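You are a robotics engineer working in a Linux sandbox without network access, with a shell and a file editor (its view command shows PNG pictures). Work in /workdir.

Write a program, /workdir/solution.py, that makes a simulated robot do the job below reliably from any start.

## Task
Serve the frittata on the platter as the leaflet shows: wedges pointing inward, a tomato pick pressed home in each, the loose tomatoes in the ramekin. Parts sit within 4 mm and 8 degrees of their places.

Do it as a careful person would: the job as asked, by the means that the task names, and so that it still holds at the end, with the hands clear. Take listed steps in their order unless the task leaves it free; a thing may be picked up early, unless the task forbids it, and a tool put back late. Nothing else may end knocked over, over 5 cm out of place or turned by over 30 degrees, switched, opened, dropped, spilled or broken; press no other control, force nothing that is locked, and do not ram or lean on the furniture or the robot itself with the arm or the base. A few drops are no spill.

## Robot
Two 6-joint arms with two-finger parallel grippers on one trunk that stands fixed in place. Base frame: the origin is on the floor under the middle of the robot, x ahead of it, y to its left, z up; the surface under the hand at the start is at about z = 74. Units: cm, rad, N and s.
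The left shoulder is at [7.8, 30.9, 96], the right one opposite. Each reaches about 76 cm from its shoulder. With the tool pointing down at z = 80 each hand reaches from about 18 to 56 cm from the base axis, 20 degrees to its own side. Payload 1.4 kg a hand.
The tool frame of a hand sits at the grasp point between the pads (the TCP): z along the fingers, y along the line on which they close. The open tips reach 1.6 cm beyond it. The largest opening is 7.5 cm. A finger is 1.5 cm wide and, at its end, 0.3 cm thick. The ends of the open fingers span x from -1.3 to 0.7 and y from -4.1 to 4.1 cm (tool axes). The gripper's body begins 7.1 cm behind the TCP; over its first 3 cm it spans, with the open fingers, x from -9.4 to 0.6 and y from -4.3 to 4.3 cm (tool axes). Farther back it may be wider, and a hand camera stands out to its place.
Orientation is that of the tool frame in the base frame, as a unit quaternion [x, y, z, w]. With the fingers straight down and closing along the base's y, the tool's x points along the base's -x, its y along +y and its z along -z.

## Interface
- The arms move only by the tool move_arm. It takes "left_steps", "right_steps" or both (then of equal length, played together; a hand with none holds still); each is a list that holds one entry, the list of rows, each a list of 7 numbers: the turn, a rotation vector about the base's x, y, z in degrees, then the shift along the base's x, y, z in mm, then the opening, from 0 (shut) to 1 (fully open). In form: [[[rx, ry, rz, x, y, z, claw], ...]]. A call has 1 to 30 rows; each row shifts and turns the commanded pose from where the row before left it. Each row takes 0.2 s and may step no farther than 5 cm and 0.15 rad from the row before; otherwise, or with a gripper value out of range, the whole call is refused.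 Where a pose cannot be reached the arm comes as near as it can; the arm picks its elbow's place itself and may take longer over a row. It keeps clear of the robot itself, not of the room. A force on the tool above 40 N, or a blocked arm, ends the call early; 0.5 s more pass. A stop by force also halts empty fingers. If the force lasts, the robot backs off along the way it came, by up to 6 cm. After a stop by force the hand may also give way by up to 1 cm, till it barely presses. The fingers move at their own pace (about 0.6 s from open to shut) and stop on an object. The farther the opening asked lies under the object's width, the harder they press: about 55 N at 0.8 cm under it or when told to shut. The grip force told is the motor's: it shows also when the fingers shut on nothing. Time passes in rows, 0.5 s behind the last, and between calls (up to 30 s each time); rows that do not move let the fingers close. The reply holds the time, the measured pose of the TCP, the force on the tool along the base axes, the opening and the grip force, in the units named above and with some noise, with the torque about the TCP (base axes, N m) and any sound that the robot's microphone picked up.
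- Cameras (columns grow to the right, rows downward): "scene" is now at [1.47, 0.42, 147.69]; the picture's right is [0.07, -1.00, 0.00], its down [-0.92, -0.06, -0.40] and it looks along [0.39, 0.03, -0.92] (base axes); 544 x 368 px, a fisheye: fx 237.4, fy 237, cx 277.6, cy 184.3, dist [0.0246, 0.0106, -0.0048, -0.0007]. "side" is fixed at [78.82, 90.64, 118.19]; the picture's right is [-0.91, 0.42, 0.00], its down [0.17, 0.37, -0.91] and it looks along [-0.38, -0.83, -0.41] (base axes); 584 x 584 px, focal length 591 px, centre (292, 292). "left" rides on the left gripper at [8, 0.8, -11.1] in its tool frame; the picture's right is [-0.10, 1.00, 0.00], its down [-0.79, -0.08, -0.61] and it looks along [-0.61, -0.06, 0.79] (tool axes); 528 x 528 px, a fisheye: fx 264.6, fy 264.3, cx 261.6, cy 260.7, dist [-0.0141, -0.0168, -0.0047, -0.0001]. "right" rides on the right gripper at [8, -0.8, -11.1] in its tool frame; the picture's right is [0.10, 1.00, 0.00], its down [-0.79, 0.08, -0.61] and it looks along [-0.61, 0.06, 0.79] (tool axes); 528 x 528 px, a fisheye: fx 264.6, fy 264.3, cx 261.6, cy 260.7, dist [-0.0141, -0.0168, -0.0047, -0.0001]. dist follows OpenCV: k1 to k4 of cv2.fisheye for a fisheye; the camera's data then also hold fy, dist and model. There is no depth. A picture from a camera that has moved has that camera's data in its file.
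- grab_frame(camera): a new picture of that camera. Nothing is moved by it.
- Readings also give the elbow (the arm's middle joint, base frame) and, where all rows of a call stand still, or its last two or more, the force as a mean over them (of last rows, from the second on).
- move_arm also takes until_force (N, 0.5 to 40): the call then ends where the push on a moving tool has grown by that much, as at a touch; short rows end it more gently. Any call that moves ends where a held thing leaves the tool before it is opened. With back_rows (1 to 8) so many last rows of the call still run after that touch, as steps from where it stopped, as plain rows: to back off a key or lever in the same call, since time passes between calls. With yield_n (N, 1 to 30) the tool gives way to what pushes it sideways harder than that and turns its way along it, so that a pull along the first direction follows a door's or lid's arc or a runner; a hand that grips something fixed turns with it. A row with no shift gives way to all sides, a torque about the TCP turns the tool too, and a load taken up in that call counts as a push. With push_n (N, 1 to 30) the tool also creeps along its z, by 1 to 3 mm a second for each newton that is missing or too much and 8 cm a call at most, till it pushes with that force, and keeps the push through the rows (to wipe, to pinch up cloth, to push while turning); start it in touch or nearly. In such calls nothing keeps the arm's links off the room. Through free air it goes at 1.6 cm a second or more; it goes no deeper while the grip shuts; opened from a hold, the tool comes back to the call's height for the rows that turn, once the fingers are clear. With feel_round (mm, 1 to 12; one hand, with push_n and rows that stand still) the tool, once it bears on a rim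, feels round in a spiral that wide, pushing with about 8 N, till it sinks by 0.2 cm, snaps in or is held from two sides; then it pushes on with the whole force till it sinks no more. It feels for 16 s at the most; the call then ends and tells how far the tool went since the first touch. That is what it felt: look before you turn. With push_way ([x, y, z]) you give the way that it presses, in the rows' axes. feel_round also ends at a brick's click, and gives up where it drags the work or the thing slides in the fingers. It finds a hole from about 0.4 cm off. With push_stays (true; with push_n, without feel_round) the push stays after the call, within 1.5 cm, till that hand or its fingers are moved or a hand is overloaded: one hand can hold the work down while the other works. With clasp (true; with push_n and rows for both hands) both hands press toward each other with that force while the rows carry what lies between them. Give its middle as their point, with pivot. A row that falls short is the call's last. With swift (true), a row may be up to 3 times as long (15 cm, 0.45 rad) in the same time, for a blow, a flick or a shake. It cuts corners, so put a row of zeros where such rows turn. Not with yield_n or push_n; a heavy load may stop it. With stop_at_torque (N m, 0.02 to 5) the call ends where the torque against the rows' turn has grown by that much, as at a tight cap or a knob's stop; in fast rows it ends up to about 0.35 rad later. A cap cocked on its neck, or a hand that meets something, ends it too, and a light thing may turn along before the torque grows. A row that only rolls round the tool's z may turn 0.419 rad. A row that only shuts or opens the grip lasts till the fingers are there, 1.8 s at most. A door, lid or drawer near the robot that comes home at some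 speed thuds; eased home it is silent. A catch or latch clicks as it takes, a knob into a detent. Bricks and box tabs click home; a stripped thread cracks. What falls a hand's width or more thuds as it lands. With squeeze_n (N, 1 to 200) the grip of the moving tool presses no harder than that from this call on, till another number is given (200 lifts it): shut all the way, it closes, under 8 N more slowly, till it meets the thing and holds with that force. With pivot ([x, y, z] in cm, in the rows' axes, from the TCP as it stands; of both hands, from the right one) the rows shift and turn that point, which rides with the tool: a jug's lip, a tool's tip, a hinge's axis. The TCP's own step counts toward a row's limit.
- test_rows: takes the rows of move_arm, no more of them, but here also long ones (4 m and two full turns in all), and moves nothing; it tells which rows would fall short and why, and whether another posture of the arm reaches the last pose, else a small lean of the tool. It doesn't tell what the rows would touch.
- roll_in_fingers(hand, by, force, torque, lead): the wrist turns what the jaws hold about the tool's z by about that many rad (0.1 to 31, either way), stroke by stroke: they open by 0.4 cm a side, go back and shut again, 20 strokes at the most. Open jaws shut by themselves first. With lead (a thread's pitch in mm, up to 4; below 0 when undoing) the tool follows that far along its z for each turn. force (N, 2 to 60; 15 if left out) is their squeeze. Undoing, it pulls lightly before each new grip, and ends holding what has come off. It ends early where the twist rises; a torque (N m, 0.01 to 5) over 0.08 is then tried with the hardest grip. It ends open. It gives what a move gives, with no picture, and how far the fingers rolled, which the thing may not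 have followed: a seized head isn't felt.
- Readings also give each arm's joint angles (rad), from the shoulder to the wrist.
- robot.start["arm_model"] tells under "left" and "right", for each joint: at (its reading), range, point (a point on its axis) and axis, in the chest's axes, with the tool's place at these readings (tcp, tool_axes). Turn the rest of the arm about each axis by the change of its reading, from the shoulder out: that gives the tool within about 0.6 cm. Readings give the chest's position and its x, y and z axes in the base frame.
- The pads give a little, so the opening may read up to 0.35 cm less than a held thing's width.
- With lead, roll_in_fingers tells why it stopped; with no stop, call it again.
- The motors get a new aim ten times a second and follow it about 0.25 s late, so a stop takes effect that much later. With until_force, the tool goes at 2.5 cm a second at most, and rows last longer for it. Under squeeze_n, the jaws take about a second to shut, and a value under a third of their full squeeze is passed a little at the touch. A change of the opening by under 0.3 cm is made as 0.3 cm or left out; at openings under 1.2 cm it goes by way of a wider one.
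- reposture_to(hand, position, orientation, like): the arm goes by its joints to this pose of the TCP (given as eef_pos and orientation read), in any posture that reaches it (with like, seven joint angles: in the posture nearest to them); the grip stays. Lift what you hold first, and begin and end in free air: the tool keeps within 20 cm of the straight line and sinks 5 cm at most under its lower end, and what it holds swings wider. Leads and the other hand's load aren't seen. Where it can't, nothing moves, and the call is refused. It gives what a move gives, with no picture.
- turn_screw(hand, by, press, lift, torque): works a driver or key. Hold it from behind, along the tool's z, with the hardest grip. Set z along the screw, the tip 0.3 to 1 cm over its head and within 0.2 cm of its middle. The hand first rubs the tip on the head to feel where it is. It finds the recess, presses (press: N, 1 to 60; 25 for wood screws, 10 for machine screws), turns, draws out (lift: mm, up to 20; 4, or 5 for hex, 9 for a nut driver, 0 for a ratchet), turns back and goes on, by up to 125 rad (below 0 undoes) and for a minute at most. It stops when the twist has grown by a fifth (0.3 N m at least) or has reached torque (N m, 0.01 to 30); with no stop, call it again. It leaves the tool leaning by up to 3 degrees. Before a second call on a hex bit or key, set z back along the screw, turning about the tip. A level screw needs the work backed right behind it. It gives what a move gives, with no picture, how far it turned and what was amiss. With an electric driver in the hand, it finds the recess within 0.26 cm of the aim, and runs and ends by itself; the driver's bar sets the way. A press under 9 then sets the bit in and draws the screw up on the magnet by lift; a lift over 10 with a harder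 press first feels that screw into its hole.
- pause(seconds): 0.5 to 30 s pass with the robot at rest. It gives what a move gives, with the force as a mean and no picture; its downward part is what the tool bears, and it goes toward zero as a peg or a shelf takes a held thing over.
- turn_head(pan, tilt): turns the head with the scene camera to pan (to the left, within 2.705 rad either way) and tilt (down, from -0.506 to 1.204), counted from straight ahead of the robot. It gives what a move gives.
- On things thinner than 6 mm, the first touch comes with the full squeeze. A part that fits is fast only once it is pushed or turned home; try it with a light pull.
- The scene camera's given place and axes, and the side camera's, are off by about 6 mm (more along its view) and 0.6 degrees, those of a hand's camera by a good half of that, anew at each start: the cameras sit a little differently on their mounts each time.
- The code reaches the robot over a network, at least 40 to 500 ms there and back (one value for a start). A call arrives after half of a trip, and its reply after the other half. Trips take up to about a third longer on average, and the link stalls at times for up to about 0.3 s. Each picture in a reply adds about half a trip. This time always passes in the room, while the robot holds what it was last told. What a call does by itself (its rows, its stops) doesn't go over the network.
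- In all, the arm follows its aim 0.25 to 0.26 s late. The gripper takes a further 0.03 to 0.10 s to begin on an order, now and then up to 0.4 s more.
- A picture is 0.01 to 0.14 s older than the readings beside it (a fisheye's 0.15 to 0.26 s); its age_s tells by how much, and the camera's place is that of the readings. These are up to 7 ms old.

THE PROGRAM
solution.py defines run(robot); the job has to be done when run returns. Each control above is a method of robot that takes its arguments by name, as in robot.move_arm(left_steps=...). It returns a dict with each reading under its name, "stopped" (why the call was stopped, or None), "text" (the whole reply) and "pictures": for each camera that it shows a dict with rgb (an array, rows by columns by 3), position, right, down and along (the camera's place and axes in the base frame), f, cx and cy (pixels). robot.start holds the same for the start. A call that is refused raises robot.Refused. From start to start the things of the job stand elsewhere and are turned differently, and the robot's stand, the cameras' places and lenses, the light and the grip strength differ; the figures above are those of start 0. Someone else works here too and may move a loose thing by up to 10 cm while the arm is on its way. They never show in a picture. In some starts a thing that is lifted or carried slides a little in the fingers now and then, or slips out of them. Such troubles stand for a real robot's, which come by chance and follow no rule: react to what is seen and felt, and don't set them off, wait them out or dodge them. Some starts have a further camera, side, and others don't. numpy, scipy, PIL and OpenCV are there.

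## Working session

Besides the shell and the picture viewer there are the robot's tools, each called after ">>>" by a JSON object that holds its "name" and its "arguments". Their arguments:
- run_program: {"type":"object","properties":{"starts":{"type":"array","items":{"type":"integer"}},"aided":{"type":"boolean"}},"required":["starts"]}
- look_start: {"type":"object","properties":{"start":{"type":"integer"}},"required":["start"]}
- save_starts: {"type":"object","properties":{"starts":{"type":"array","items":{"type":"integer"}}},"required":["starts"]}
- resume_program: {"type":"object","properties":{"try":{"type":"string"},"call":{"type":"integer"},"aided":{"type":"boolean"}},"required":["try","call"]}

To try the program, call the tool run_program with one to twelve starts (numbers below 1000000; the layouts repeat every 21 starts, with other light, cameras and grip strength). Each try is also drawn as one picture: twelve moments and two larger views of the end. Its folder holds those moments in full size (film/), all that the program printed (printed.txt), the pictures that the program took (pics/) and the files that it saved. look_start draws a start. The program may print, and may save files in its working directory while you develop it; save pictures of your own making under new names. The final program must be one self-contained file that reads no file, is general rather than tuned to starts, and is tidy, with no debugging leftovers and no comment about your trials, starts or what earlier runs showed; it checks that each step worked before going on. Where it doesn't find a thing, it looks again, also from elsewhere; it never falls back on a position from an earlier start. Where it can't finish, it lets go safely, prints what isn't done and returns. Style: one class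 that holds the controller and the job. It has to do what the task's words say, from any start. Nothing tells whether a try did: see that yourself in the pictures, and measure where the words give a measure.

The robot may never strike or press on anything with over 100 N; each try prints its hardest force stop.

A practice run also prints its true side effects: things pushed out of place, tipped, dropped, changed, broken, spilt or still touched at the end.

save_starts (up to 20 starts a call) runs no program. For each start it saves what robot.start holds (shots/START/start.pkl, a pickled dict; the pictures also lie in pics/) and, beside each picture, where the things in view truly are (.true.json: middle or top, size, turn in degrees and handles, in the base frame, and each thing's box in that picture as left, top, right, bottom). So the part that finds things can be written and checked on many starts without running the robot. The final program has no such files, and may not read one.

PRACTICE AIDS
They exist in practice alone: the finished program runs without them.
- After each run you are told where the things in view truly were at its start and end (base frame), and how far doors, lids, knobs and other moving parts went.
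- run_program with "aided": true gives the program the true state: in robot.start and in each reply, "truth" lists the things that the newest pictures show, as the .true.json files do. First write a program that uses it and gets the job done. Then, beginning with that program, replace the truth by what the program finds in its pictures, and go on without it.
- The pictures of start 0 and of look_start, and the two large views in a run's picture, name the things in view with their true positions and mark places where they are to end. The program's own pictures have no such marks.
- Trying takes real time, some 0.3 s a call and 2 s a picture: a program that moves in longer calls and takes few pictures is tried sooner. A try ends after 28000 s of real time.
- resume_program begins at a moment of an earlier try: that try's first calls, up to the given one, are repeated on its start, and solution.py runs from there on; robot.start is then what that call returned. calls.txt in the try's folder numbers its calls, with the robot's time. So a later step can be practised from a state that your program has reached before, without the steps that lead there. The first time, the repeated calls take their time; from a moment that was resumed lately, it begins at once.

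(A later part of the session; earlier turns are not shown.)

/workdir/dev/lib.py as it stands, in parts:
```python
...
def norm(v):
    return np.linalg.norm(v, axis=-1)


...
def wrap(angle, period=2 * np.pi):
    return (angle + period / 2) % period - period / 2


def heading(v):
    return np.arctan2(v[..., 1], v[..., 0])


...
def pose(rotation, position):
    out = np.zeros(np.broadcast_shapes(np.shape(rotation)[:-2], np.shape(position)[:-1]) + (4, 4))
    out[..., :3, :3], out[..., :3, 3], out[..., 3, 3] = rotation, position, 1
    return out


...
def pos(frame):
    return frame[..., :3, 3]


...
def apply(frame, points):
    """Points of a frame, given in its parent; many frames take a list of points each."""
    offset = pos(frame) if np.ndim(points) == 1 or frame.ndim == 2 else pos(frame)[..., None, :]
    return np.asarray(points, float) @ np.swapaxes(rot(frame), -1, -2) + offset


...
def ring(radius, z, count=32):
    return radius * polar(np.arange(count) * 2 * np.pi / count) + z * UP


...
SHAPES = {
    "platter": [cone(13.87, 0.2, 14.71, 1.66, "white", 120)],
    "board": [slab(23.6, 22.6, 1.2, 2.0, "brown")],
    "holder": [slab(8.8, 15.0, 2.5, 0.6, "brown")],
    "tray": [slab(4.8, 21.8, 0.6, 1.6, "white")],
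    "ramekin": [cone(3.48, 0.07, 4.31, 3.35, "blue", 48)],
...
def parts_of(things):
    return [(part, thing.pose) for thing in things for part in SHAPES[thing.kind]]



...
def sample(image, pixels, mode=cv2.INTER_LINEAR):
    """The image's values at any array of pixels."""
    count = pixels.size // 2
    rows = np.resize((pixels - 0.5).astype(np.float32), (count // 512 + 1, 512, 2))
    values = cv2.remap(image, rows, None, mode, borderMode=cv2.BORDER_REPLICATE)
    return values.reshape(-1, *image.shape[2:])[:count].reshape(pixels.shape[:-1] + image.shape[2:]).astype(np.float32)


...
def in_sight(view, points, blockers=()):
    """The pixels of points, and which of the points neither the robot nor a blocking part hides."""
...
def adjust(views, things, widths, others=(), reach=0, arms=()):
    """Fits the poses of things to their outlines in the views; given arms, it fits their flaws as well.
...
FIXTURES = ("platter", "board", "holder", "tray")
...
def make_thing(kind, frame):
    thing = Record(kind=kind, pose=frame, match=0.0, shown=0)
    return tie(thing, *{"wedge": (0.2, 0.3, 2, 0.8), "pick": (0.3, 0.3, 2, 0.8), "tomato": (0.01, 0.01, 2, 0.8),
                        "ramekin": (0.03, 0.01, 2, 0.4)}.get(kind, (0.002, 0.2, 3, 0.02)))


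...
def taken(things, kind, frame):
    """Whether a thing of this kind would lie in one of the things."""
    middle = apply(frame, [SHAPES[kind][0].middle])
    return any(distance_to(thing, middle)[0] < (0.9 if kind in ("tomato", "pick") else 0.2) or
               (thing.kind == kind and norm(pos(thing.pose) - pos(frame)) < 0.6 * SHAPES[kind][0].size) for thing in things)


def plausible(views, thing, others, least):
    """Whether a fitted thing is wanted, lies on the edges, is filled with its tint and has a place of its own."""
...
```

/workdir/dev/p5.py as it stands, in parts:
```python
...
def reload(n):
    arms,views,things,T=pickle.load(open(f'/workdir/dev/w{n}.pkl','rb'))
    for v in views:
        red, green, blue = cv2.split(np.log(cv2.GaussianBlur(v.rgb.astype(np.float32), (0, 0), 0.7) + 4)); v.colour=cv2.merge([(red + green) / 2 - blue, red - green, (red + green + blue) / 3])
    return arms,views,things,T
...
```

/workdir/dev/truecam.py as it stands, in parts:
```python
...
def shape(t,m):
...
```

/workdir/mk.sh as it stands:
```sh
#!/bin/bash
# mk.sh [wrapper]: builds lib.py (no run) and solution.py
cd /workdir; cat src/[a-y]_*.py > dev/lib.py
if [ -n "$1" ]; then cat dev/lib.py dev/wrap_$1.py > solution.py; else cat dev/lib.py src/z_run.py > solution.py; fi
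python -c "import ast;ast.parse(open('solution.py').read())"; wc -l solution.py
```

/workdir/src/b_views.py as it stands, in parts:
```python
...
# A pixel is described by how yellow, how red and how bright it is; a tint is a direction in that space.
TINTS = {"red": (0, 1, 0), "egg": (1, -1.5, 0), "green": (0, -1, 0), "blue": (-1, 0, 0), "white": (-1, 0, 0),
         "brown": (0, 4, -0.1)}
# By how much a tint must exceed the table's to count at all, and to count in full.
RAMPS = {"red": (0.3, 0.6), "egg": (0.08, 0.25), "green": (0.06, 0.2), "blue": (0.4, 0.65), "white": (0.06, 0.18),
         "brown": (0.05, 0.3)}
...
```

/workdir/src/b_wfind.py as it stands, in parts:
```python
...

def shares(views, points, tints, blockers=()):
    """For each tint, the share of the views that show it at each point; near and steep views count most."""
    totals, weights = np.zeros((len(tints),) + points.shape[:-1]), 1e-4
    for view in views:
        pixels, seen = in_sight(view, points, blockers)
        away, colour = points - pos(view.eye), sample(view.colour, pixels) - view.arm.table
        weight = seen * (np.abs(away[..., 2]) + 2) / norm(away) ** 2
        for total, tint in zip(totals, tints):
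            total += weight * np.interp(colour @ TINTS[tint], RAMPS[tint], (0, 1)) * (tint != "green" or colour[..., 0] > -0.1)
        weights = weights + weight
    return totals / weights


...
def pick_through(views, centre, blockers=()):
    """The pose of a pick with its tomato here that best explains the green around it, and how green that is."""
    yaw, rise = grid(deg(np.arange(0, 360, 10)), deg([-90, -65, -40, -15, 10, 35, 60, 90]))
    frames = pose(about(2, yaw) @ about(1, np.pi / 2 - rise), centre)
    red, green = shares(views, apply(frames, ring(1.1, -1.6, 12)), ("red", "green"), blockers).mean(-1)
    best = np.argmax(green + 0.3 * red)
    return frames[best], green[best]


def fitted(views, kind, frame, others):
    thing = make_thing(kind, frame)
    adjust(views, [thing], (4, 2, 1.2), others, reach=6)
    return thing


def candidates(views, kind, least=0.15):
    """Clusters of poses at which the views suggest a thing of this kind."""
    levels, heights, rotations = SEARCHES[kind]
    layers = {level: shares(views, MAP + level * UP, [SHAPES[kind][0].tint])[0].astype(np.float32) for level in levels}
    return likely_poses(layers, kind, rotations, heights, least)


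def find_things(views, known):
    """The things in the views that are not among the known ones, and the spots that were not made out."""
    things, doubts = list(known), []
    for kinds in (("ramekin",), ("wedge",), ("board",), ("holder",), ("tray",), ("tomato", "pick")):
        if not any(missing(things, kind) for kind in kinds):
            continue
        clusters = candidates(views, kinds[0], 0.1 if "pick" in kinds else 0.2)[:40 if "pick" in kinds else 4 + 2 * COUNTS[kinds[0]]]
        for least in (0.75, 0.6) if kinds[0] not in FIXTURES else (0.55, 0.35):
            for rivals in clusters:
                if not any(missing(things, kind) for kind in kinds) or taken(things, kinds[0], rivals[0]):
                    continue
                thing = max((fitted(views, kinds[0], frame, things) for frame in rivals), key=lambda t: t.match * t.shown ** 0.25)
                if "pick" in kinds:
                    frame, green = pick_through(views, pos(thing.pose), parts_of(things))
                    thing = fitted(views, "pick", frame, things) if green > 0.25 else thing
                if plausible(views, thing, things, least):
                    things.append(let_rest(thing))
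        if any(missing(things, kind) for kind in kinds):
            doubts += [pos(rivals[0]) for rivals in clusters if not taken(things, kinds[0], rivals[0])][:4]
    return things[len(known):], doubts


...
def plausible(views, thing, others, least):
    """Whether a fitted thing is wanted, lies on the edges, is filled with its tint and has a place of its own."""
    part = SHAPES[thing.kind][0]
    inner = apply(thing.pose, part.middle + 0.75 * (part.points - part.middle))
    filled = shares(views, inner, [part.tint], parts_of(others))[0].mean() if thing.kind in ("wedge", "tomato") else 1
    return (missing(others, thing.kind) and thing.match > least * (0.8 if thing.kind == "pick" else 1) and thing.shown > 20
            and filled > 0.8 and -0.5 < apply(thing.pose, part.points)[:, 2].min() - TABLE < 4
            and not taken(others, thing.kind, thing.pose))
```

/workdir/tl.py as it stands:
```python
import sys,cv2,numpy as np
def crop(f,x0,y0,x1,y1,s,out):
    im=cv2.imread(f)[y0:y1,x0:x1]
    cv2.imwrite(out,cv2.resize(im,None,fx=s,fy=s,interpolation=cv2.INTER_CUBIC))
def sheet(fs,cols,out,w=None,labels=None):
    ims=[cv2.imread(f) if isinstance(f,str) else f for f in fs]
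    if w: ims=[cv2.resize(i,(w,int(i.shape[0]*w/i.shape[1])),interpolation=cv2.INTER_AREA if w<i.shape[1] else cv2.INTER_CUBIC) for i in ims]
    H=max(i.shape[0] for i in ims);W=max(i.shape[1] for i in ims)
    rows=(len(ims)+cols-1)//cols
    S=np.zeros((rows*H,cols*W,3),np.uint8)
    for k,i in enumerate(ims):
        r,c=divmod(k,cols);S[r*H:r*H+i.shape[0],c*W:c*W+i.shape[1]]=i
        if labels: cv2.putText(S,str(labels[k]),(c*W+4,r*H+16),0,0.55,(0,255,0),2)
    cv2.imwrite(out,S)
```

View /workdir/v/a.png

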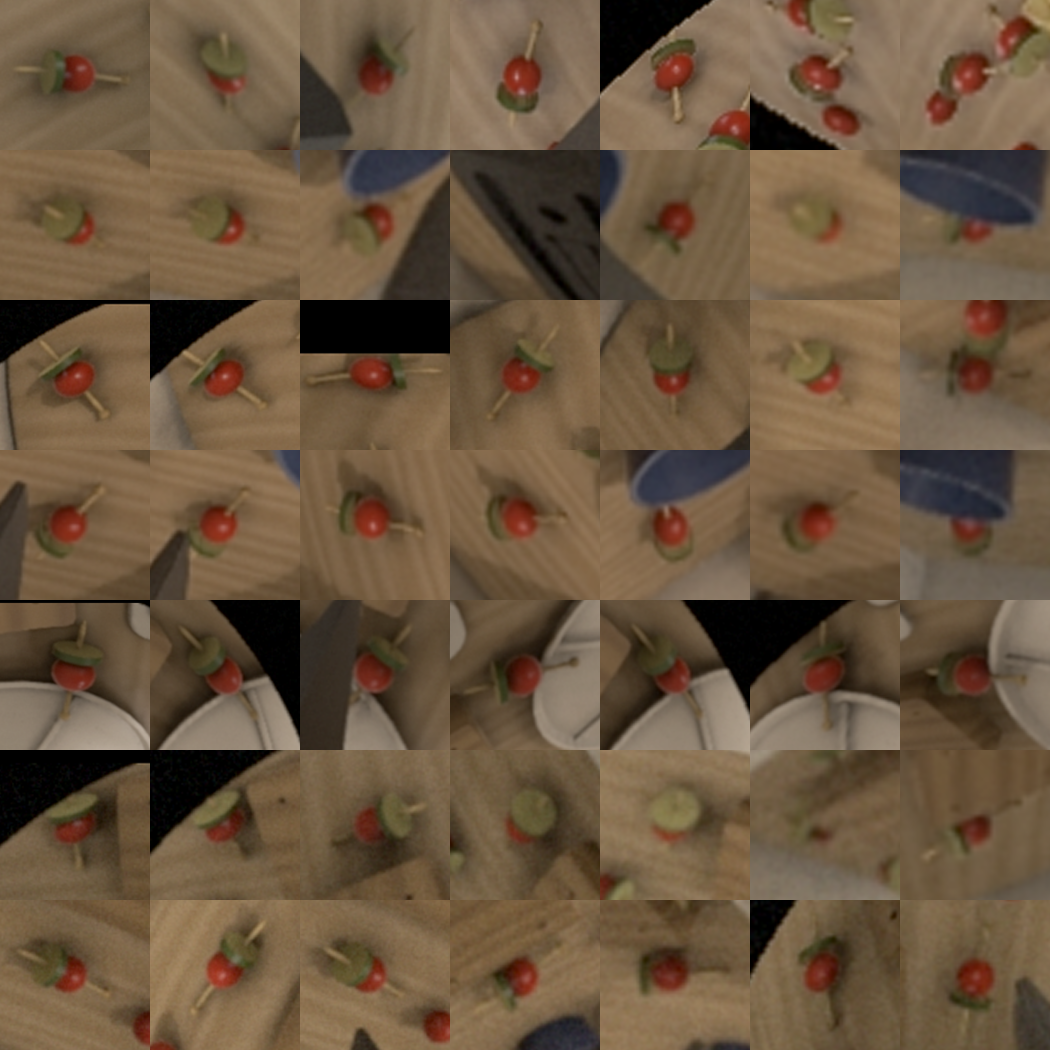

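```bash
cd /workdir/dev; cat > p11.py <<'E'
from p5 import *
import lib
for n in range(0,20):
    arms,views,things,T=reload(n)
    C=[];B=[]
    for t in things:
        if t.kind=='pick' and t.match>.62:
            P=apply(t.pose,np.vstack([ring(.8,-1.82,10),ring(1.0,-1.55,10)]))
            Q=pos(t.pose)+np.vstack([ring(3,-1.2,20)])
            for v in views:
                bl=parts_of([u for u in things if u is not t])+[(SHAPES['pick'][0],t.pose@pose(np.eye(3)*1,[0,0,0]))]
                px,seen=in_sight(v,P,bl); C.append(sample(v.colour,px[seen])-v.arm.table)
                px,seen=in_sight(v,Q,parts_of(things)); B.append(sample(v.colour,px[seen])-v.arm.table)
    C=np.concatenate(C);B=np.concatenate(B)
    print(n,'cuc y',np.percentile(C[:,0],[10,50,90]),'r',np.percentile(C[:,1],[10,50,75,90]),'b',np.percentile(C[:,2],[10,50,90]),'| bg y',np.percentile(B[:,0],[5,50,95]),'r',np.percentile(B[:,1],[2,10,50,95]))
E
OMP_NUM_THREADS=1 python p11.py
```

```text
0 cuc y [0.03 0.12 0.24] r [-0.23 -0.11 -0.07  0.02] b [-0.84 -0.4   0.06] | bg y [-0.05  0.02  0.1 ] r [-0.05 -0.02  0.01  0.05]
1 cuc y [0.05 0.15 0.24] r [-0.21 -0.1  -0.07 -0.01] b [-0.9  -0.53 -0.2 ] | bg y [-0.24  0.01  0.12] r [-0.12 -0.07  0.01  0.05]
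2 cuc y [0.03 0.12 0.26] r [-0.17 -0.11 -0.05  0.05] b [-0.83 -0.27  0.08] | bg y [-0.05  0.02  0.1 ] r [-0.06 -0.01  0.01  0.05]
3 cuc y [-0.02  0.16  0.37] r [-0.22 -0.1  -0.04  0.07] b [-1.08 -0.54 -0.11] | bg y [-0.04  0.04  0.14] r [-0.03 -0.01  0.02  0.05]
4 cuc y [0.05 0.14 0.26] r [-0.17 -0.09 -0.06  0.02] b [-1.06 -0.48 -0.15] | bg y [-0.08  0.01  0.12] r [-0.03 -0.02  0.01  0.07]
5 cuc y [0.04 0.17 0.33] r [-0.27 -0.11 -0.07  0.01] b [-1.15 -0.44  0.09] | bg y [-0.04  0.02  0.16] r [-0.04 -0.01  0.01  0.09]
6 cuc y [0.08 0.17 0.3 ] r [-0.22 -0.07 -0.01  0.09] b [-1.01 -0.68 -0.4 ] | bg y [-0.03  0.02  0.08] r [-0.03 -0.    0.01  0.04]
7 cuc y [0.03 0.12 0.25] r [-0.25 -0.13 -0.09 -0.03] b [-1.   -0.34  0.07] | bg y [-0.03  0.02  0.1 ] r [-0.04 -0.01  0.01  0.05]
8 cuc y [0.03 0.14 0.26] r [-0.22 -0.09 -0.06 -0.02] b [-1.02 -0.5  -0.11] | bg y [-0.04  0.02  0.1 ] r [-0.03 -0.01  0.01  0.05]
9 cuc y [-0.    0.13  0.26] r [-0.21 -0.11 -0.07 -0.03] b [-0.87 -0.26 -0.  ] | bg y [-0.04  0.02  0.1 ] r [-0.04 -0.02  0.    0.04]
10 cuc y [0.06 0.19 0.36] r [-0.2  -0.08 -0.02  0.07] b [-1.26 -0.76 -0.15] | bg y [-0.02  0.05  0.2 ] r [-0.01  0.01  0.03  0.09]
11 cuc y [0.05 0.15 0.27] r [-0.2  -0.11 -0.07  0.01] b [-1.08 -0.36  0.02] | bg y [-0.02  0.04  0.15] r [-0.02 -0.    0.02  0.07]
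12 cuc y [0.08 0.18 0.29] r [-0.22 -0.09 -0.05  0.04] b [-0.98 -0.61 -0.14] | bg y [-0.22  0.04  0.13] r [-0.12 -0.03  0.01  0.06]
13 cuc y [0.03 0.21 0.35] r [-0.21 -0.07  0.    0.14] b [-1.14 -0.78 -0.38] | bg y [-0.04  0.07  0.25] r [-0.01  0.01  0.04  0.15]
14 cuc y [-0.09  0.12  0.31] r [-0.21 -0.1  -0.03  0.05] b [-1.03 -0.52 -0.  ] | bg y [-0.03  0.03  0.13] r [-0.03 -0.01  0.01  0.05]
15 cuc y [0.08 0.2  0.31] r [-0.2  -0.09 -0.06  0.01] b [-0.99 -0.61 -0.07] | bg y [-0.03  0.02  0.1 ] r [-0.02 -0.    0.01  0.04]
16 cuc y [0.05 0.15 0.3 ] r [-0.2  -0.1  -0.04  0.05] b [-1.   -0.49  0.04] | bg y [-0.03  0.03  0.1 ] r [-0.03 -0.    0.01  0.04]
17 cuc y [-0.    0.14  0.27] r [-0.24 -0.1  -0.06  0.01] b [-1.02 -0.6  -0.11] | bg y [-0.04  0.03  0.12] r [-0.03 -0.01  0.02  0.06]
18 cuc y [0.02 0.17 0.31] r [-0.24 -0.08 -0.04 -0.01] b [-1.04 -0.54 -0.25] | bg y [-0.03  0.05  0.13] r [-0.01 -0.    0.02  0.06]
19 cuc y [0.04 0.19 0.37] r [-0.24 -0.08 -0.01  0.1 ] b [-1.24 -0.69 -0.25] | bg y [-0.05  0.03  0.11] r [-0.03 -0.01  0.02  0.05]
```

```bash
cd /workdir; python - <<'E'
import re
p='src/b_views.py'; s=open(p).read()
s=s.replace('"green": (0, -1, 0)','"green": (0.4, -1, 0)').replace('"green": (0.06, 0.2)','"green": (0.04, 0.14)')
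open(p,'w').write(s)
p='src/b_wfind.py'; s=open(p).read()
s=s.replace(''' * (tint != "green" or colour[..., 0] > -0.1)''','')
s=s.replace('''    red, green = shares(views, apply(frames, ring(1.1, -1.6, 12)), ("red", "green"), blockers).mean(-1)
    best = np.argmax(green + 0.3 * red)
    return frames[best], green[best]''','''    slices = apply(frames, np.vstack([ring(1.1, -1.55, 12), ring(0.5, -1.8, 4)]))
    green = shares(views, slices, "green", [*blockers, (SHAPES["tomato"][0], frames[0])]).mean(-1)
    return frames[green.argmax()], green.max()''')
s=s.replace('''def shares(views, points, tints, blockers=()):
    """For each tint, the share of the views that show it at each point; near and steep views count most."""
    totals, weights = np.zeros((len(tints),) + points.shape[:-1]), 1e-4''','''def shares(views, points, tint, blockers=()):
    """The share of the views that show a tint at each point; near and steep views count most."""
    total, weights = 0, 1e-4''')
s=s.replace('''        for total, tint in zip(totals, tints):
            total += weight * np.interp(colour @ TINTS[tint], RAMPS[tint], (0, 1))
        weights = weights + weight
    return totals / weights''','''        total, weights = total + weight * np.interp(colour @ TINTS[tint], RAMPS[tint], (0, 1)), weights + weight
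    return total / weights''')
s=s.replace('[SHAPES[kind][0].tint])[0].astype','SHAPES[kind][0].tint).astype').replace('[part.tint], parts_of(others))[0].mean()','part.tint, parts_of(others)).mean()')
open(p,'w').write(s)
E
./mk.sh survey; cd dev; cat > p9.py <<'E'
from p5 import *
for n in map(int,sys.argv[1:]):
    arms,views,things,T=reload(n); oth=[t for t in things if t.kind not in('tomato','pick')]
    cl=candidates(views,'tomato',.1); out=[]
    for r in cl:
        th=max((fitted(views,'tomato',f,oth) for f in r),key=lambda t:t.match*t.shown**.25)
        f,g=pick_through(views,pos(th.pose),parts_of(oth)); p=fitted(views,'pick',f,oth)
        tr=[t['name'][:1] for t in T if norm(np.array(t['centre'])-pos(th.pose))<1.5]
        out.append((g,th.match,p.match,tr[0] if tr else '?'))
    print(n,' '.join('%s%.2f/%.2f/%.2f'%(k,g,a,b) for g,a,b,k in sorted(out)),flush=True)
E
(OMP_NUM_THREADS=1 python p9.py 0 1 2 3 4 5 6 7 8 9 > /tmp/a.txt 2>&1 &  OMP_NUM_THREADS=1 python p9.py 10 11 12 13 14 15 16 17 18 19 > /tmp/b.txt 2>&1; wait); cat /tmp/a.txt /tmp/b.txt
```

```text
946 solution.py
0 s0.00/1.00/0.37 s0.00/1.00/0.39 s0.00/1.00/0.39 s0.00/1.00/0.45 s0.00/1.00/0.31 ?0.89/0.94/0.75 ?0.89/0.89/0.90 t0.89/0.96/0.78 t0.93/0.42/0.84 t0.93/0.86/0.90 t0.98/0.58/0.83
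1 s0.00/1.00/0.37 s0.00/1.00/0.37 s0.00/1.00/0.38 s0.00/1.00/0.43 t0.86/0.68/0.89 t0.86/0.96/0.76 t0.89/0.72/0.84 ?0.92/0.91/0.90 t0.93/0.72/0.84 ?0.93/0.57/0.87
2 s0.00/0.96/0.31 s0.00/0.97/0.37 s0.00/1.00/0.48 s0.00/0.98/0.43 ?0.72/0.94/0.83 ?0.86/0.91/0.68 t0.88/0.85/0.77 t0.90/0.77/0.79 t0.95/0.39/0.88 t0.98/0.29/0.81
3 s0.00/1.00/0.33 s0.00/1.00/0.42 s0.00/1.00/0.51 s0.00/1.00/0.50 t0.81/0.91/0.85 ?0.84/0.88/0.81 t0.86/0.98/0.79 ?0.87/0.91/0.89 t0.89/0.77/0.73 t0.90/0.75/0.92
4 s0.00/0.98/0.32 s0.00/1.00/0.41 s0.00/1.00/0.43 s0.00/0.99/0.39 ?0.77/0.98/0.83 t0.84/0.80/0.86 t0.90/0.72/0.87 t0.91/0.69/0.76 ?0.92/0.68/0.85 t0.94/0.33/0.81
5 s0.00/0.99/0.33 s0.00/1.00/0.42 s0.00/1.00/0.46 s0.04/0.99/0.56 s0.04/0.99/0.56 t0.85/0.88/0.83 t0.88/0.96/0.80 t0.94/0.86/0.92 t0.94/0.86/0.89 ?0.95/0.29/0.86 t0.96/0.54/0.90
6 s0.00/0.91/0.41 s0.00/0.96/0.40 s0.00/0.98/0.38 s0.00/0.98/0.44 ?0.53/0.86/0.58 ?0.53/0.86/0.59 t0.81/0.93/0.71 ?0.83/0.85/0.71 t0.86/0.97/0.83 t0.87/0.87/0.84 t0.95/0.79/0.86
7 s0.00/1.00/0.41 s0.00/1.00/0.32 s0.00/1.00/0.34 s0.00/1.00/0.53 ?0.91/0.94/0.75 t0.91/0.69/0.87 t0.95/0.93/0.83 t0.96/0.72/0.90 t0.96/0.68/0.86 ?0.96/0.33/0.87
8 s0.00/0.99/0.37 s0.00/1.00/0.39 s0.00/1.00/0.40 s0.00/1.00/0.43 ?0.86/0.82/0.81 t0.87/0.89/0.85 t0.87/0.91/0.81 t0.90/0.81/0.86 t0.91/0.75/0.79 t0.98/0.84/0.88
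9 s0.00/1.00/0.40 s0.00/1.00/0.34 s0.00/1.00/0.44 s0.02/1.00/0.56 s0.02/1.00/0.56 ?0.89/0.81/0.89 t0.90/0.79/0.80 t0.90/0.95/0.78 ?0.90/0.63/0.88 t0.92/0.86/0.86 t0.96/0.73/0.91
10 s0.00/0.99/0.45 s0.00/1.00/0.44 s0.00/1.00/0.33 s0.00/1.00/0.53 t0.80/0.87/0.83 t0.81/0.99/0.81 ?0.81/0.87/0.86 ?0.81/0.95/0.86 t0.86/0.75/0.82 t0.94/0.33/0.80
11 s0.00/0.99/0.42 s0.00/0.99/0.40 s0.00/1.00/0.46 s0.00/1.00/0.38 s0.00/1.00/0.38 t0.88/0.87/0.83 ?0.90/0.92/0.81 t0.90/0.97/0.88 t0.95/0.34/0.84 t0.95/0.34/0.88 ?0.95/0.30/0.86
12 s0.00/1.00/0.42 s0.00/1.00/0.46 s0.00/0.98/0.51 s0.08/0.97/0.53 t0.83/0.88/0.83 t0.84/0.90/0.76 t0.87/0.78/0.88 t0.89/0.72/0.82 ?0.89/0.80/0.91 ?0.92/0.99/0.81
13 s0.00/0.97/0.34 s0.00/0.99/0.44 s0.00/1.00/0.40 s0.02/0.99/0.54 t0.59/0.74/0.67 t0.71/0.82/0.64 t0.79/0.94/0.72 ?0.82/0.85/0.86 ?0.87/0.99/0.80 t0.88/0.85/0.87
14 s0.00/1.00/0.46 s0.00/1.00/0.34 s0.00/1.00/0.41 s0.00/0.99/0.32 ?0.71/0.99/0.74 t0.75/0.99/0.75 ?0.78/1.00/0.72 t0.83/0.96/0.76 t0.88/0.93/0.76 t0.98/0.35/0.89
15 s0.00/1.00/0.36 s0.00/1.00/0.39 s0.05/0.98/0.58 s0.08/0.88/0.60 ?0.64/0.97/0.86 t0.84/0.85/0.74 t0.88/0.86/0.83 t0.91/0.90/0.86 t0.91/0.47/0.87 ?0.94/0.89/0.91
16 s0.00/0.98/0.36 s0.00/1.00/0.39 s0.00/1.00/0.37 s0.00/1.00/0.42 t0.79/1.00/0.85 t0.87/0.97/0.72 t0.87/0.90/0.79 ?0.88/0.79/0.87 t0.91/0.76/0.82 ?0.92/0.71/0.85
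17 s0.00/1.00/0.35 s0.00/1.00/0.44 s0.02/1.00/0.57 s0.05/0.99/0.54 ?0.82/0.97/0.78 t0.86/0.68/0.84 t0.87/0.50/0.85 t0.88/0.85/0.88 t0.90/0.82/0.78 ?0.92/0.84/0.92
18 s0.00/0.97/0.41 s0.00/0.99/0.38 s0.00/1.00/0.42 s0.00/0.97/0.42 t0.80/0.89/0.72 ?0.89/0.77/0.87 ?0.89/0.76/0.89 t0.90/0.88/0.94 t0.93/0.90/0.94 t0.94/0.53/0.83
19 s0.00/0.99/0.40 s0.00/0.99/0.38 s0.00/1.00/0.37 s0.00/1.00/0.43 ?0.12/0.38/0.33 ?0.74/0.86/0.81 t0.78/0.98/0.83 ?0.88/0.80/0.85 t0.88/0.85/0.85 t0.89/0.85/0.87 t0.91/0.87/0.85
```

```bash
cd /workdir; sed -i 's/if green > 0.25 else/if green > 0.35 else/' src/b_wfind.py; ./mk.sh survey; python - <<'E'
from tl import sheet
sheet(['v/top3.png','v/top14.png','v/top19.png','v/top13.png'],2,'v/a.png',w=900)
E
```

```text
946 solution.py
```

View /workdir/v/a.png

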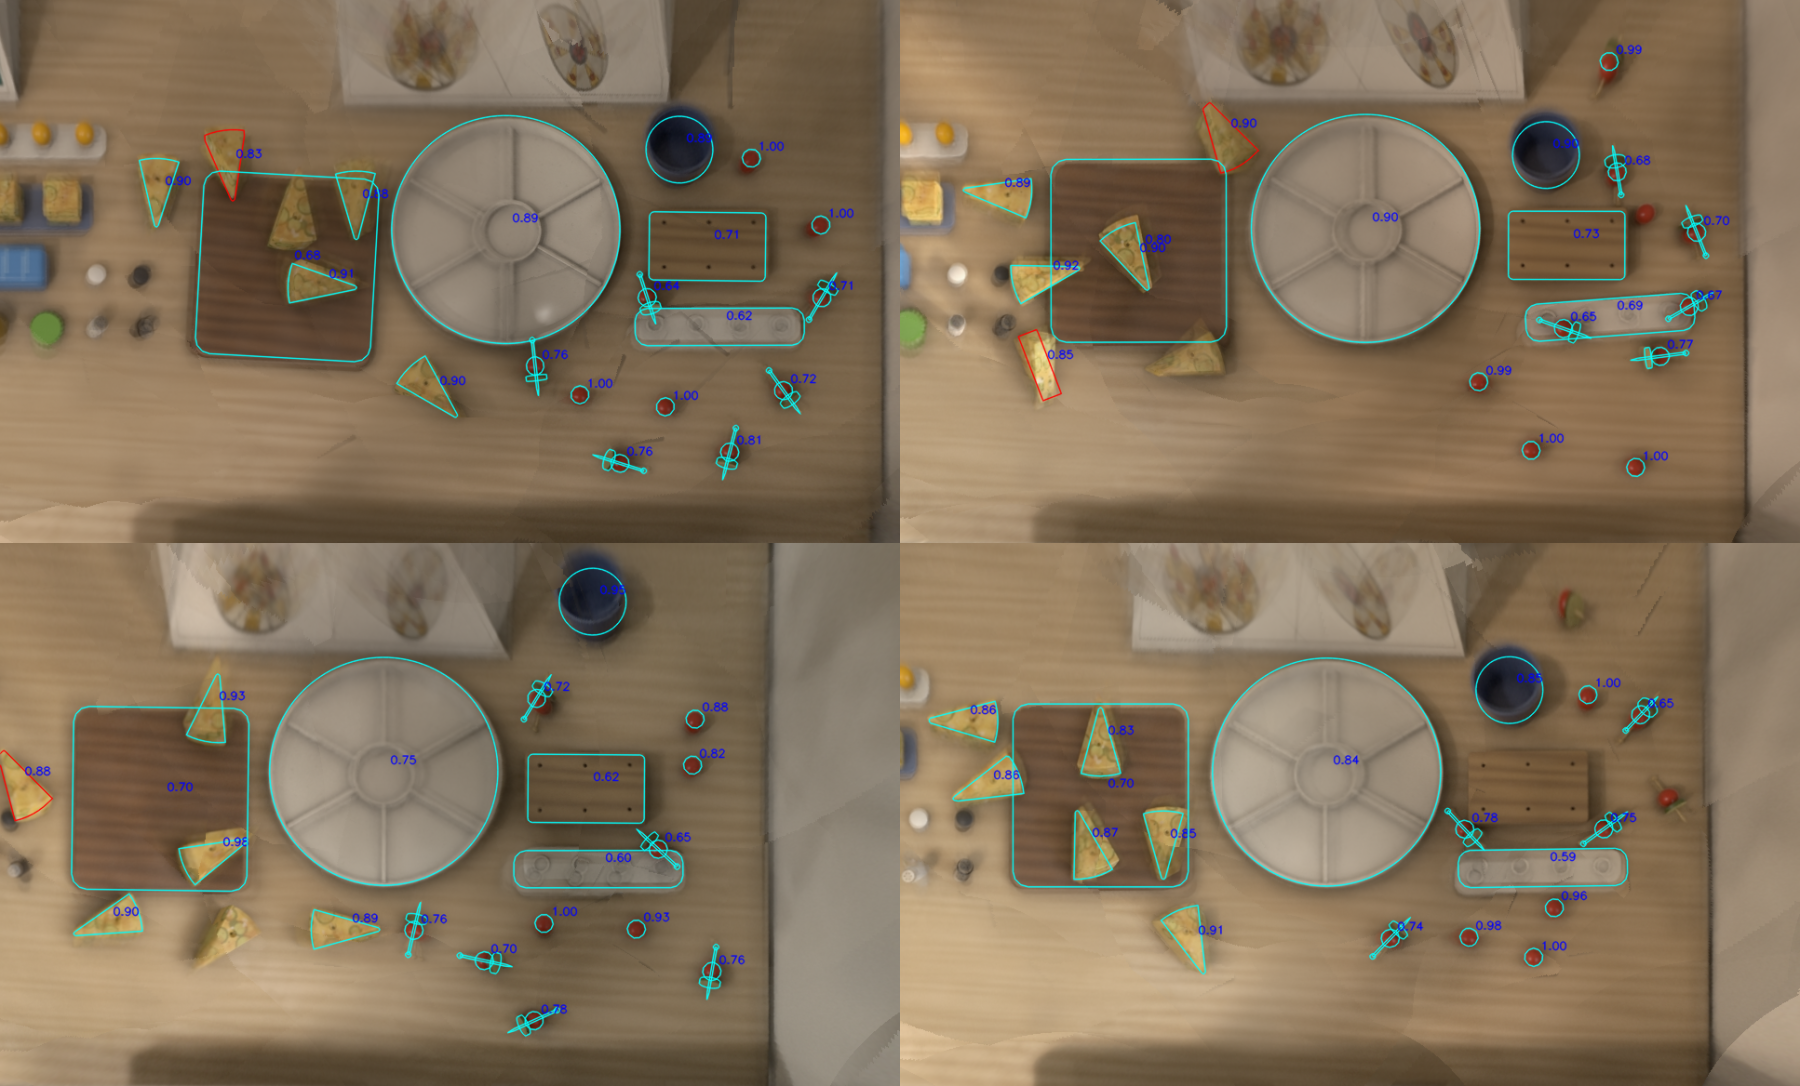

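```bash
cd /workdir/dev; cat > p9.py <<'E'
from p5 import *
for n,kind,c in [(3,'wedge',(60.4,28)),(14,'wedge',(39.4,19)),(19,'wedge',(34.5,26.7)),(13,'holder',(55,-24))]:
    arms,views,things,T=reload(n)
    if n==19: things=[t for t in things if not(t.kind=='wedge' and t.match<.7 )]
    print([ (np.round(pos(t.pose),1).tolist(),round(t.match,2)) for t in things if t.kind==kind])
    cl=candidates(views,kind,.2)
    k=[(i,r) for i,r in enumerate(cl) if norm(pos(r[0])[:2]-c)<4.5]
    print(n,c,'clusters',len(cl),[(i,len(r)) for i,r in k])
    for i,r in k[:2]:
        print('   taken',taken(things,kind,r[0]),pos(r[0]))
        for f in r:
            th=fitted(views,kind,f,things); part=SHAPES[kind][0]; inner=apply(th.pose,part.middle + 0.75 * (part.points - part.middle))
            print('    ',pos(f),'%.0f'%np.degrees(heading(f[:3,0])),'%.1f'%f[2,2],'->',pos(th.pose),'%.0f'%np.degrees(heading(th.pose[:3,0])),round(th.match,2),th.shown,'filled %.2f'%shares(views,inner,part.tint,parts_of(things)).mean(),plausible(views,th,things,.6))
E
OMP_NUM_THREADS=1 python p9.py
```

```text
[([35.4, 0.2, 75.3], np.float64(0.9)), ([61.2, 35.7, 75.3], np.float64(0.9)), ([59.6, 10.2, 76.5], np.float64(0.88)), ([49.2, 14.5, 76.5], np.float64(0.91)), ([64.7, 26.6, 76.3], np.float64(0.83))]
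3 (60.4, 28) clusters 54 [(4, 4), (7, 4)]
   taken True [63.6 26.4 76.5]
     [63.6 26.4 76.5] 10 1.0 -> [64.69 26.59 76.35] 8 0.87 393 filled 0.00 False
     [65.6 26.  76.5] 170 0.0 -> [66.31 26.47 75.4 ] 179 0.35 101 filled 0.20 False
     [65.2 26.8 75.3] 10 1.0 -> [64.66 26.58 76.31] 8 0.86 740 filled 0.00 False
     [65.6 27.6 76.5] -160 0.0 -> [66.79 27.05 75.15] -168 0.42 121 filled 0.00 False
   taken True [63.6 26.4 76.5]
     [63.6 26.4 76.5] 10 1.0 -> [64.69 26.59 76.35] 8 0.87 393 filled 0.00 False
     [65.6 26.  76.5] 170 0.0 -> [66.31 26.47 75.4 ] 179 0.35 101 filled 0.20 False
     [65.2 26.8 75.3] 10 1.0 -> [64.66 26.58 76.31] 8 0.86 740 filled 0.00 False
     [65.6 27.6 76.5] -160 0.0 -> [66.79 27.05 75.15] -168 0.42 121 filled 0.00 False
[([61.0, 43.5, 75.3], np.float64(0.89)), ([50.4, 37.2, 76.5], np.float64(0.92)), ([38.8, 38.0, 75.4], np.float64(0.85)), ([52.6, 26.1, 76.5], np.float64(0.9)), ([68.7, 14.3, 75.6], np.float64(0.9))]
14 (39.4, 19) clusters 46 [(15, 4), (21, 4), (26, 4)]
   taken False [39.6 19.2 75.3]
     [39.6 19.2 75.3] -70 1.0 -> [39.44 19.12 75.7 ] -73 0.84 971 filled 0.74 False
     [39.6 18.8 76.5] -70 1.0 -> [39.43 19.12 75.71] -73 0.84 982 filled 0.74 False
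     [40.  18.8 75.3] -60 0.0 -> [39.69 19.11 75.32] -61 0.38 400 filled 0.63 False
     [41.6 17.2 75.3] -140 0.0 -> [42.19 17.59 75.43] -147 0.34 281 filled 0.47 False
   taken False [40.  18.8 75.3]
     [40.  18.8 75.3] -70 1.0 -> [39.44 19.11 75.7 ] -73 0.84 965 filled 0.74 False
     [40.  18.8 75.3] -60 0.0 -> [39.69 19.11 75.32] -61 0.38 400 filled 0.63 False
     [40.  18.8 76.5] -80 1.0 -> [39.44 19.12 75.71] -73 0.82 952 filled 0.75 False
     [42.  17.2 75.3] -140 0.0 -> [42.23 17.69 75.16] -146 0.33 264 filled 0.48 False
[([36.2, 11.5, 75.3], np.float64(0.89)), ([64.8, 28.8, 76.5], np.float64(0.93)), ([45.9, 28.3, 76.6], np.float64(0.98)), ([37.0, 42.4, 75.3], np.float64(0.9)), ([55.1, 53.7, 75.6], np.float64(0.88))]
19 (34.5, 26.7) clusters 25 [(7, 4)]
   taken False [34.8 27.6 75.3]
     [34.8 27.6 75.3] -40 1.0 -> [34.52 27.48 75.33] -43 0.86 834 filled 0.77 False
     [34.8 28.  75.3] -30 0.0 -> [34.63 27.34 75.39] -38 0.5 483 filled 0.66 False
     [34.4 28.4 76.5] -40 1.0 -> [34.53 27.48 75.33] -43 0.86 836 filled 0.77 False
     [36.4 27.2 75.3] 150 1.0 -> [35.32 26.93 75.19] 163 0.43 412 filled 0.57 False
[]
13 (55, -24) clusters 65 [(6, 4), (7, 4), (10, 4)]
   taken False [ 52.4 -22.4  74. ]
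     [ 52.4 -22.4  74. ] 100 1.0 -> [ 51.73 -22.42  73.96] 96 0.35 462 filled 0.64 False
     [ 52.8 -20.8  74. ] 140 1.0 -> [ 52.73 -20.84  73.99] 142 0.16 209 filled 0.84 False
     [ 54.  -20.8  74. ] 10 1.0 -> [ 54.14 -21.08  74.01] 5 0.33 477 filled 0.88 False
     [ 51.6 -20.4  74. ] 160 1.0 -> [ 51.54 -20.78  74.  ] 160 0.22 296 filled 0.81 False
   taken False [ 52.4 -22.4  74. ]
     [ 52.4 -22.4  74. ] 100 1.0 -> [ 51.73 -22.42  73.96] 96 0.35 462 filled 0.64 False
     [ 52.8 -20.8  74. ] 140 1.0 -> [ 52.73 -20.84  73.99] 142 0.16 209 filled 0.84 False
     [ 54.  -20.8  74. ] 10 1.0 -> [ 54.14 -21.08  74.01] 5 0.33 477 filled 0.88 False
     [ 54.8 -20.   74. ] 50 1.0 -> [ 54.76 -20.23  74.  ] 50 0.24 378 filled 0.68 False
```

```bash
cd /workdir/dev; cat > p9.py <<'E'
from p5 import *
for n in map(int,sys.argv[1:]):
    arms,views,things,T=reload(n); y0=things[0].pose[1,3]; s='%d '%n
    for kind in FIXTURES[1:]:
        oth=[t for t in things if t.kind!=kind]; t0=time.time()
        old=[t for t in things if t.kind==kind]
        cl=candidates(views,kind,.2); best=None
        for i,r in enumerate(cl[:12]):
            if taken(oth,kind,r[0]): continue
            for f in r[:2]:
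                th=make_thing(kind,f); adjust(views,[th],(6,4),oth,reach=24); adjust(views,[th],(3,2,1.2),oth,reach=8)
                if best is None or th.match>best.match: best=th; bi=i
            if best.match>.55: break
        fm=lambda th:'(%.1f %.1f %.0f) %.2f'%(th.pose[0,3],th.pose[1,3]-y0,np.degrees(wrap(heading(th.pose[:3,0]),np.pi)),th.match)
        s+=' | %s %d %s was %s'%(kind[0],bi,fm(best),fm(old[0]) if old else '-')
    print(s,flush=True)
E
(OMP_NUM_THREADS=1 python p9.py 0 1 2 3 4 5 6 7 8 9 > /tmp/a.txt 2>&1 &  OMP_NUM_THREADS=1 python p9.py 10 11 12 13 14 15 16 17 18 19 > /tmp/b.txt 2>&1; wait); cat /tmp/a.txt /tmp/b.txt
```

```text
0  | b 0 (53.8 29.2 -0) 0.92 was (53.7 29.3 0) 0.87 | h 0 (54.4 -26.1 -1) 0.77 was (54.4 -26.0 -1) 0.74 | t 0 (44.0 -27.7 0) 0.73 was (44.0 -27.6 0) 0.63
1  | b 0 (57.9 30.6 8) 0.93 was (57.9 30.5 8) 0.84 | h 0 (54.4 -26.0 -0) 0.77 was (54.4 -26.1 -0) 0.72 | t 0 (44.0 -27.7 1) 0.71 was (44.0 -27.6 0) 0.54
2  | b 0 (53.8 29.1 -0) 0.88 was (53.6 29.1 -0) 0.81 | h 0 (54.3 -26.1 -0) 0.78 was (54.1 -26.1 -0) 0.76 | t 0 (43.9 -27.7 0) 0.80 was (43.8 -27.7 0) 0.70
3  | b 0 (51.6 28.2 -3) 0.85 was (51.7 28.2 -3) 0.68 | h 1 (54.3 -26.1 -1) 0.77 was (54.2 -26.0 -1) 0.71 | t 0 (43.9 -27.6 -0) 0.67 was (43.9 -27.6 0) 0.62
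4  | b 0 (53.9 29.1 0) 0.91 was (53.9 29.2 0) 0.63 | h 0 (54.7 -26.1 -0) 0.78 was (54.5 -26.1 -1) 0.71 | t 0 (44.3 -27.7 -0) 0.85 was (44.2 -27.7 0) 0.65
5  | b 0 (53.8 29.2 -0) 0.96 was (53.7 29.2 -0) 0.91 | h 0 (53.9 -25.6 -3) 0.74 was (54.0 -25.5 -3) 0.71 | t 0 (43.8 -27.7 -0) 0.73 was (43.8 -27.7 -0) 0.64
6  | b 0 (53.7 29.2 0) 0.92 was (53.8 29.2 1) 0.63 | h 0 (55.1 -26.7 2) 0.89 was (55.3 -26.6 2) 0.75 | t 0 (44.3 -27.8 1) 0.76 was (44.4 -27.6 0) 0.52
7  | b 0 (54.6 29.7 1) 0.91 was (54.5 29.7 1) 0.83 | h 0 (54.4 -27.3 -1) 0.73 was (54.3 -27.3 -0) 0.63 | t 0 (44.0 -28.9 -0) 0.70 was (43.9 -28.9 -0) 0.64
8  | b 0 (55.8 30.4 9) 0.93 was (55.8 30.4 9) 0.85 | h 0 (54.3 -26.0 -0) 0.73 was (54.4 -26.1 -1) 0.62 | t 0 (43.9 -27.6 0) 0.70 was (44.0 -27.6 -0) 0.66
9  | b 0 (53.6 27.9 -0) 0.90 was (53.7 27.9 -0) 0.80 | h 0 (54.0 -27.5 -1) 0.75 was (54.2 -27.3 -1) 0.63 | t 0 (43.6 -29.0 -0) 0.75 was (43.9 -28.8 -0) 0.59
10  | b 0 (55.3 30.3 -2) 0.97 was (55.2 30.4 -1) 0.64 | h 1 (54.4 -26.0 -1) 0.68 was (54.6 -26.0 -1) 0.46 | t 0 (44.1 -27.6 -0) 0.74 was (44.3 -27.5 -1) 0.51
11  | b 0 (53.5 28.5 -0) 0.93 was (53.5 28.4 -0) 0.88 | h 1 (54.4 -26.2 -0) 0.70 was (54.5 -26.2 -0) 0.62 | t 0 (43.9 -27.8 -0) 0.69 was (44.0 -27.8 0) 0.63
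12  | b 0 (57.3 30.8 -10) 0.90 was (57.2 30.7 -9) 0.87 | h 0 (54.2 -26.0 -1) 0.75 was (54.2 -26.0 -1) 0.68 | t 0 (43.9 -27.6 0) 0.77 was (43.8 -27.7 -0) 0.66
13  | b 0 (53.6 29.2 0) 0.93 was (53.5 29.1 -0) 0.70 | h 10 (54.4 -26.1 -1) 0.71 was - | t 0 (44.0 -27.8 0) 0.75 was (44.1 -27.9 1) 0.59
14  | b 0 (53.8 29.1 0) 0.82 was (53.7 29.2 0) 0.80 | h 0 (54.4 -26.1 -1) 0.76 was (54.4 -25.9 -0) 0.73 | t 0 (45.1 -31.6 4) 0.75 was (45.1 -31.5 4) 0.69
15  | b 0 (57.9 29.0 2) 0.94 was (57.8 29.0 2) 0.84 | h 0 (54.4 -26.1 -1) 0.75 was (54.4 -26.0 -0) 0.67 | t 0 (44.0 -27.7 0) 0.74 was (44.0 -27.7 1) 0.59
16  | b 0 (55.9 28.3 3) 0.87 was (55.8 28.1 3) 0.77 | h 0 (54.4 -26.1 -1) 0.78 was (54.3 -26.0 -0) 0.78 | t 0 (44.8 -28.7 -3) 0.81 was (44.8 -28.6 -3) 0.69
17  | b 0 (54.5 28.7 -2) 0.94 was (54.5 28.6 -2) 0.84 | h 0 (54.4 -26.1 -0) 0.77 was (54.3 -26.1 -0) 0.71 | t 0 (44.1 -27.7 1) 0.79 was (44.0 -27.7 0) 0.62
18  | b 0 (54.1 29.3 -1) 0.95 was (54.1 29.2 -1) 0.89 | h 2 (54.3 -26.1 -1) 0.77 was (54.3 -26.1 -1) 0.74 | t 0 (43.8 -27.7 -0) 0.71 was (43.8 -27.7 -1) 0.68
19  | b 0 (53.1 28.7 -0) 0.94 was (53.0 28.8 -1) 0.70 | h 0 (54.3 -26.2 -0) 0.72 was (54.3 -26.1 -0) 0.62 | t 0 (43.9 -27.7 -0) 0.74 was (44.0 -27.7 0) 0.60
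```

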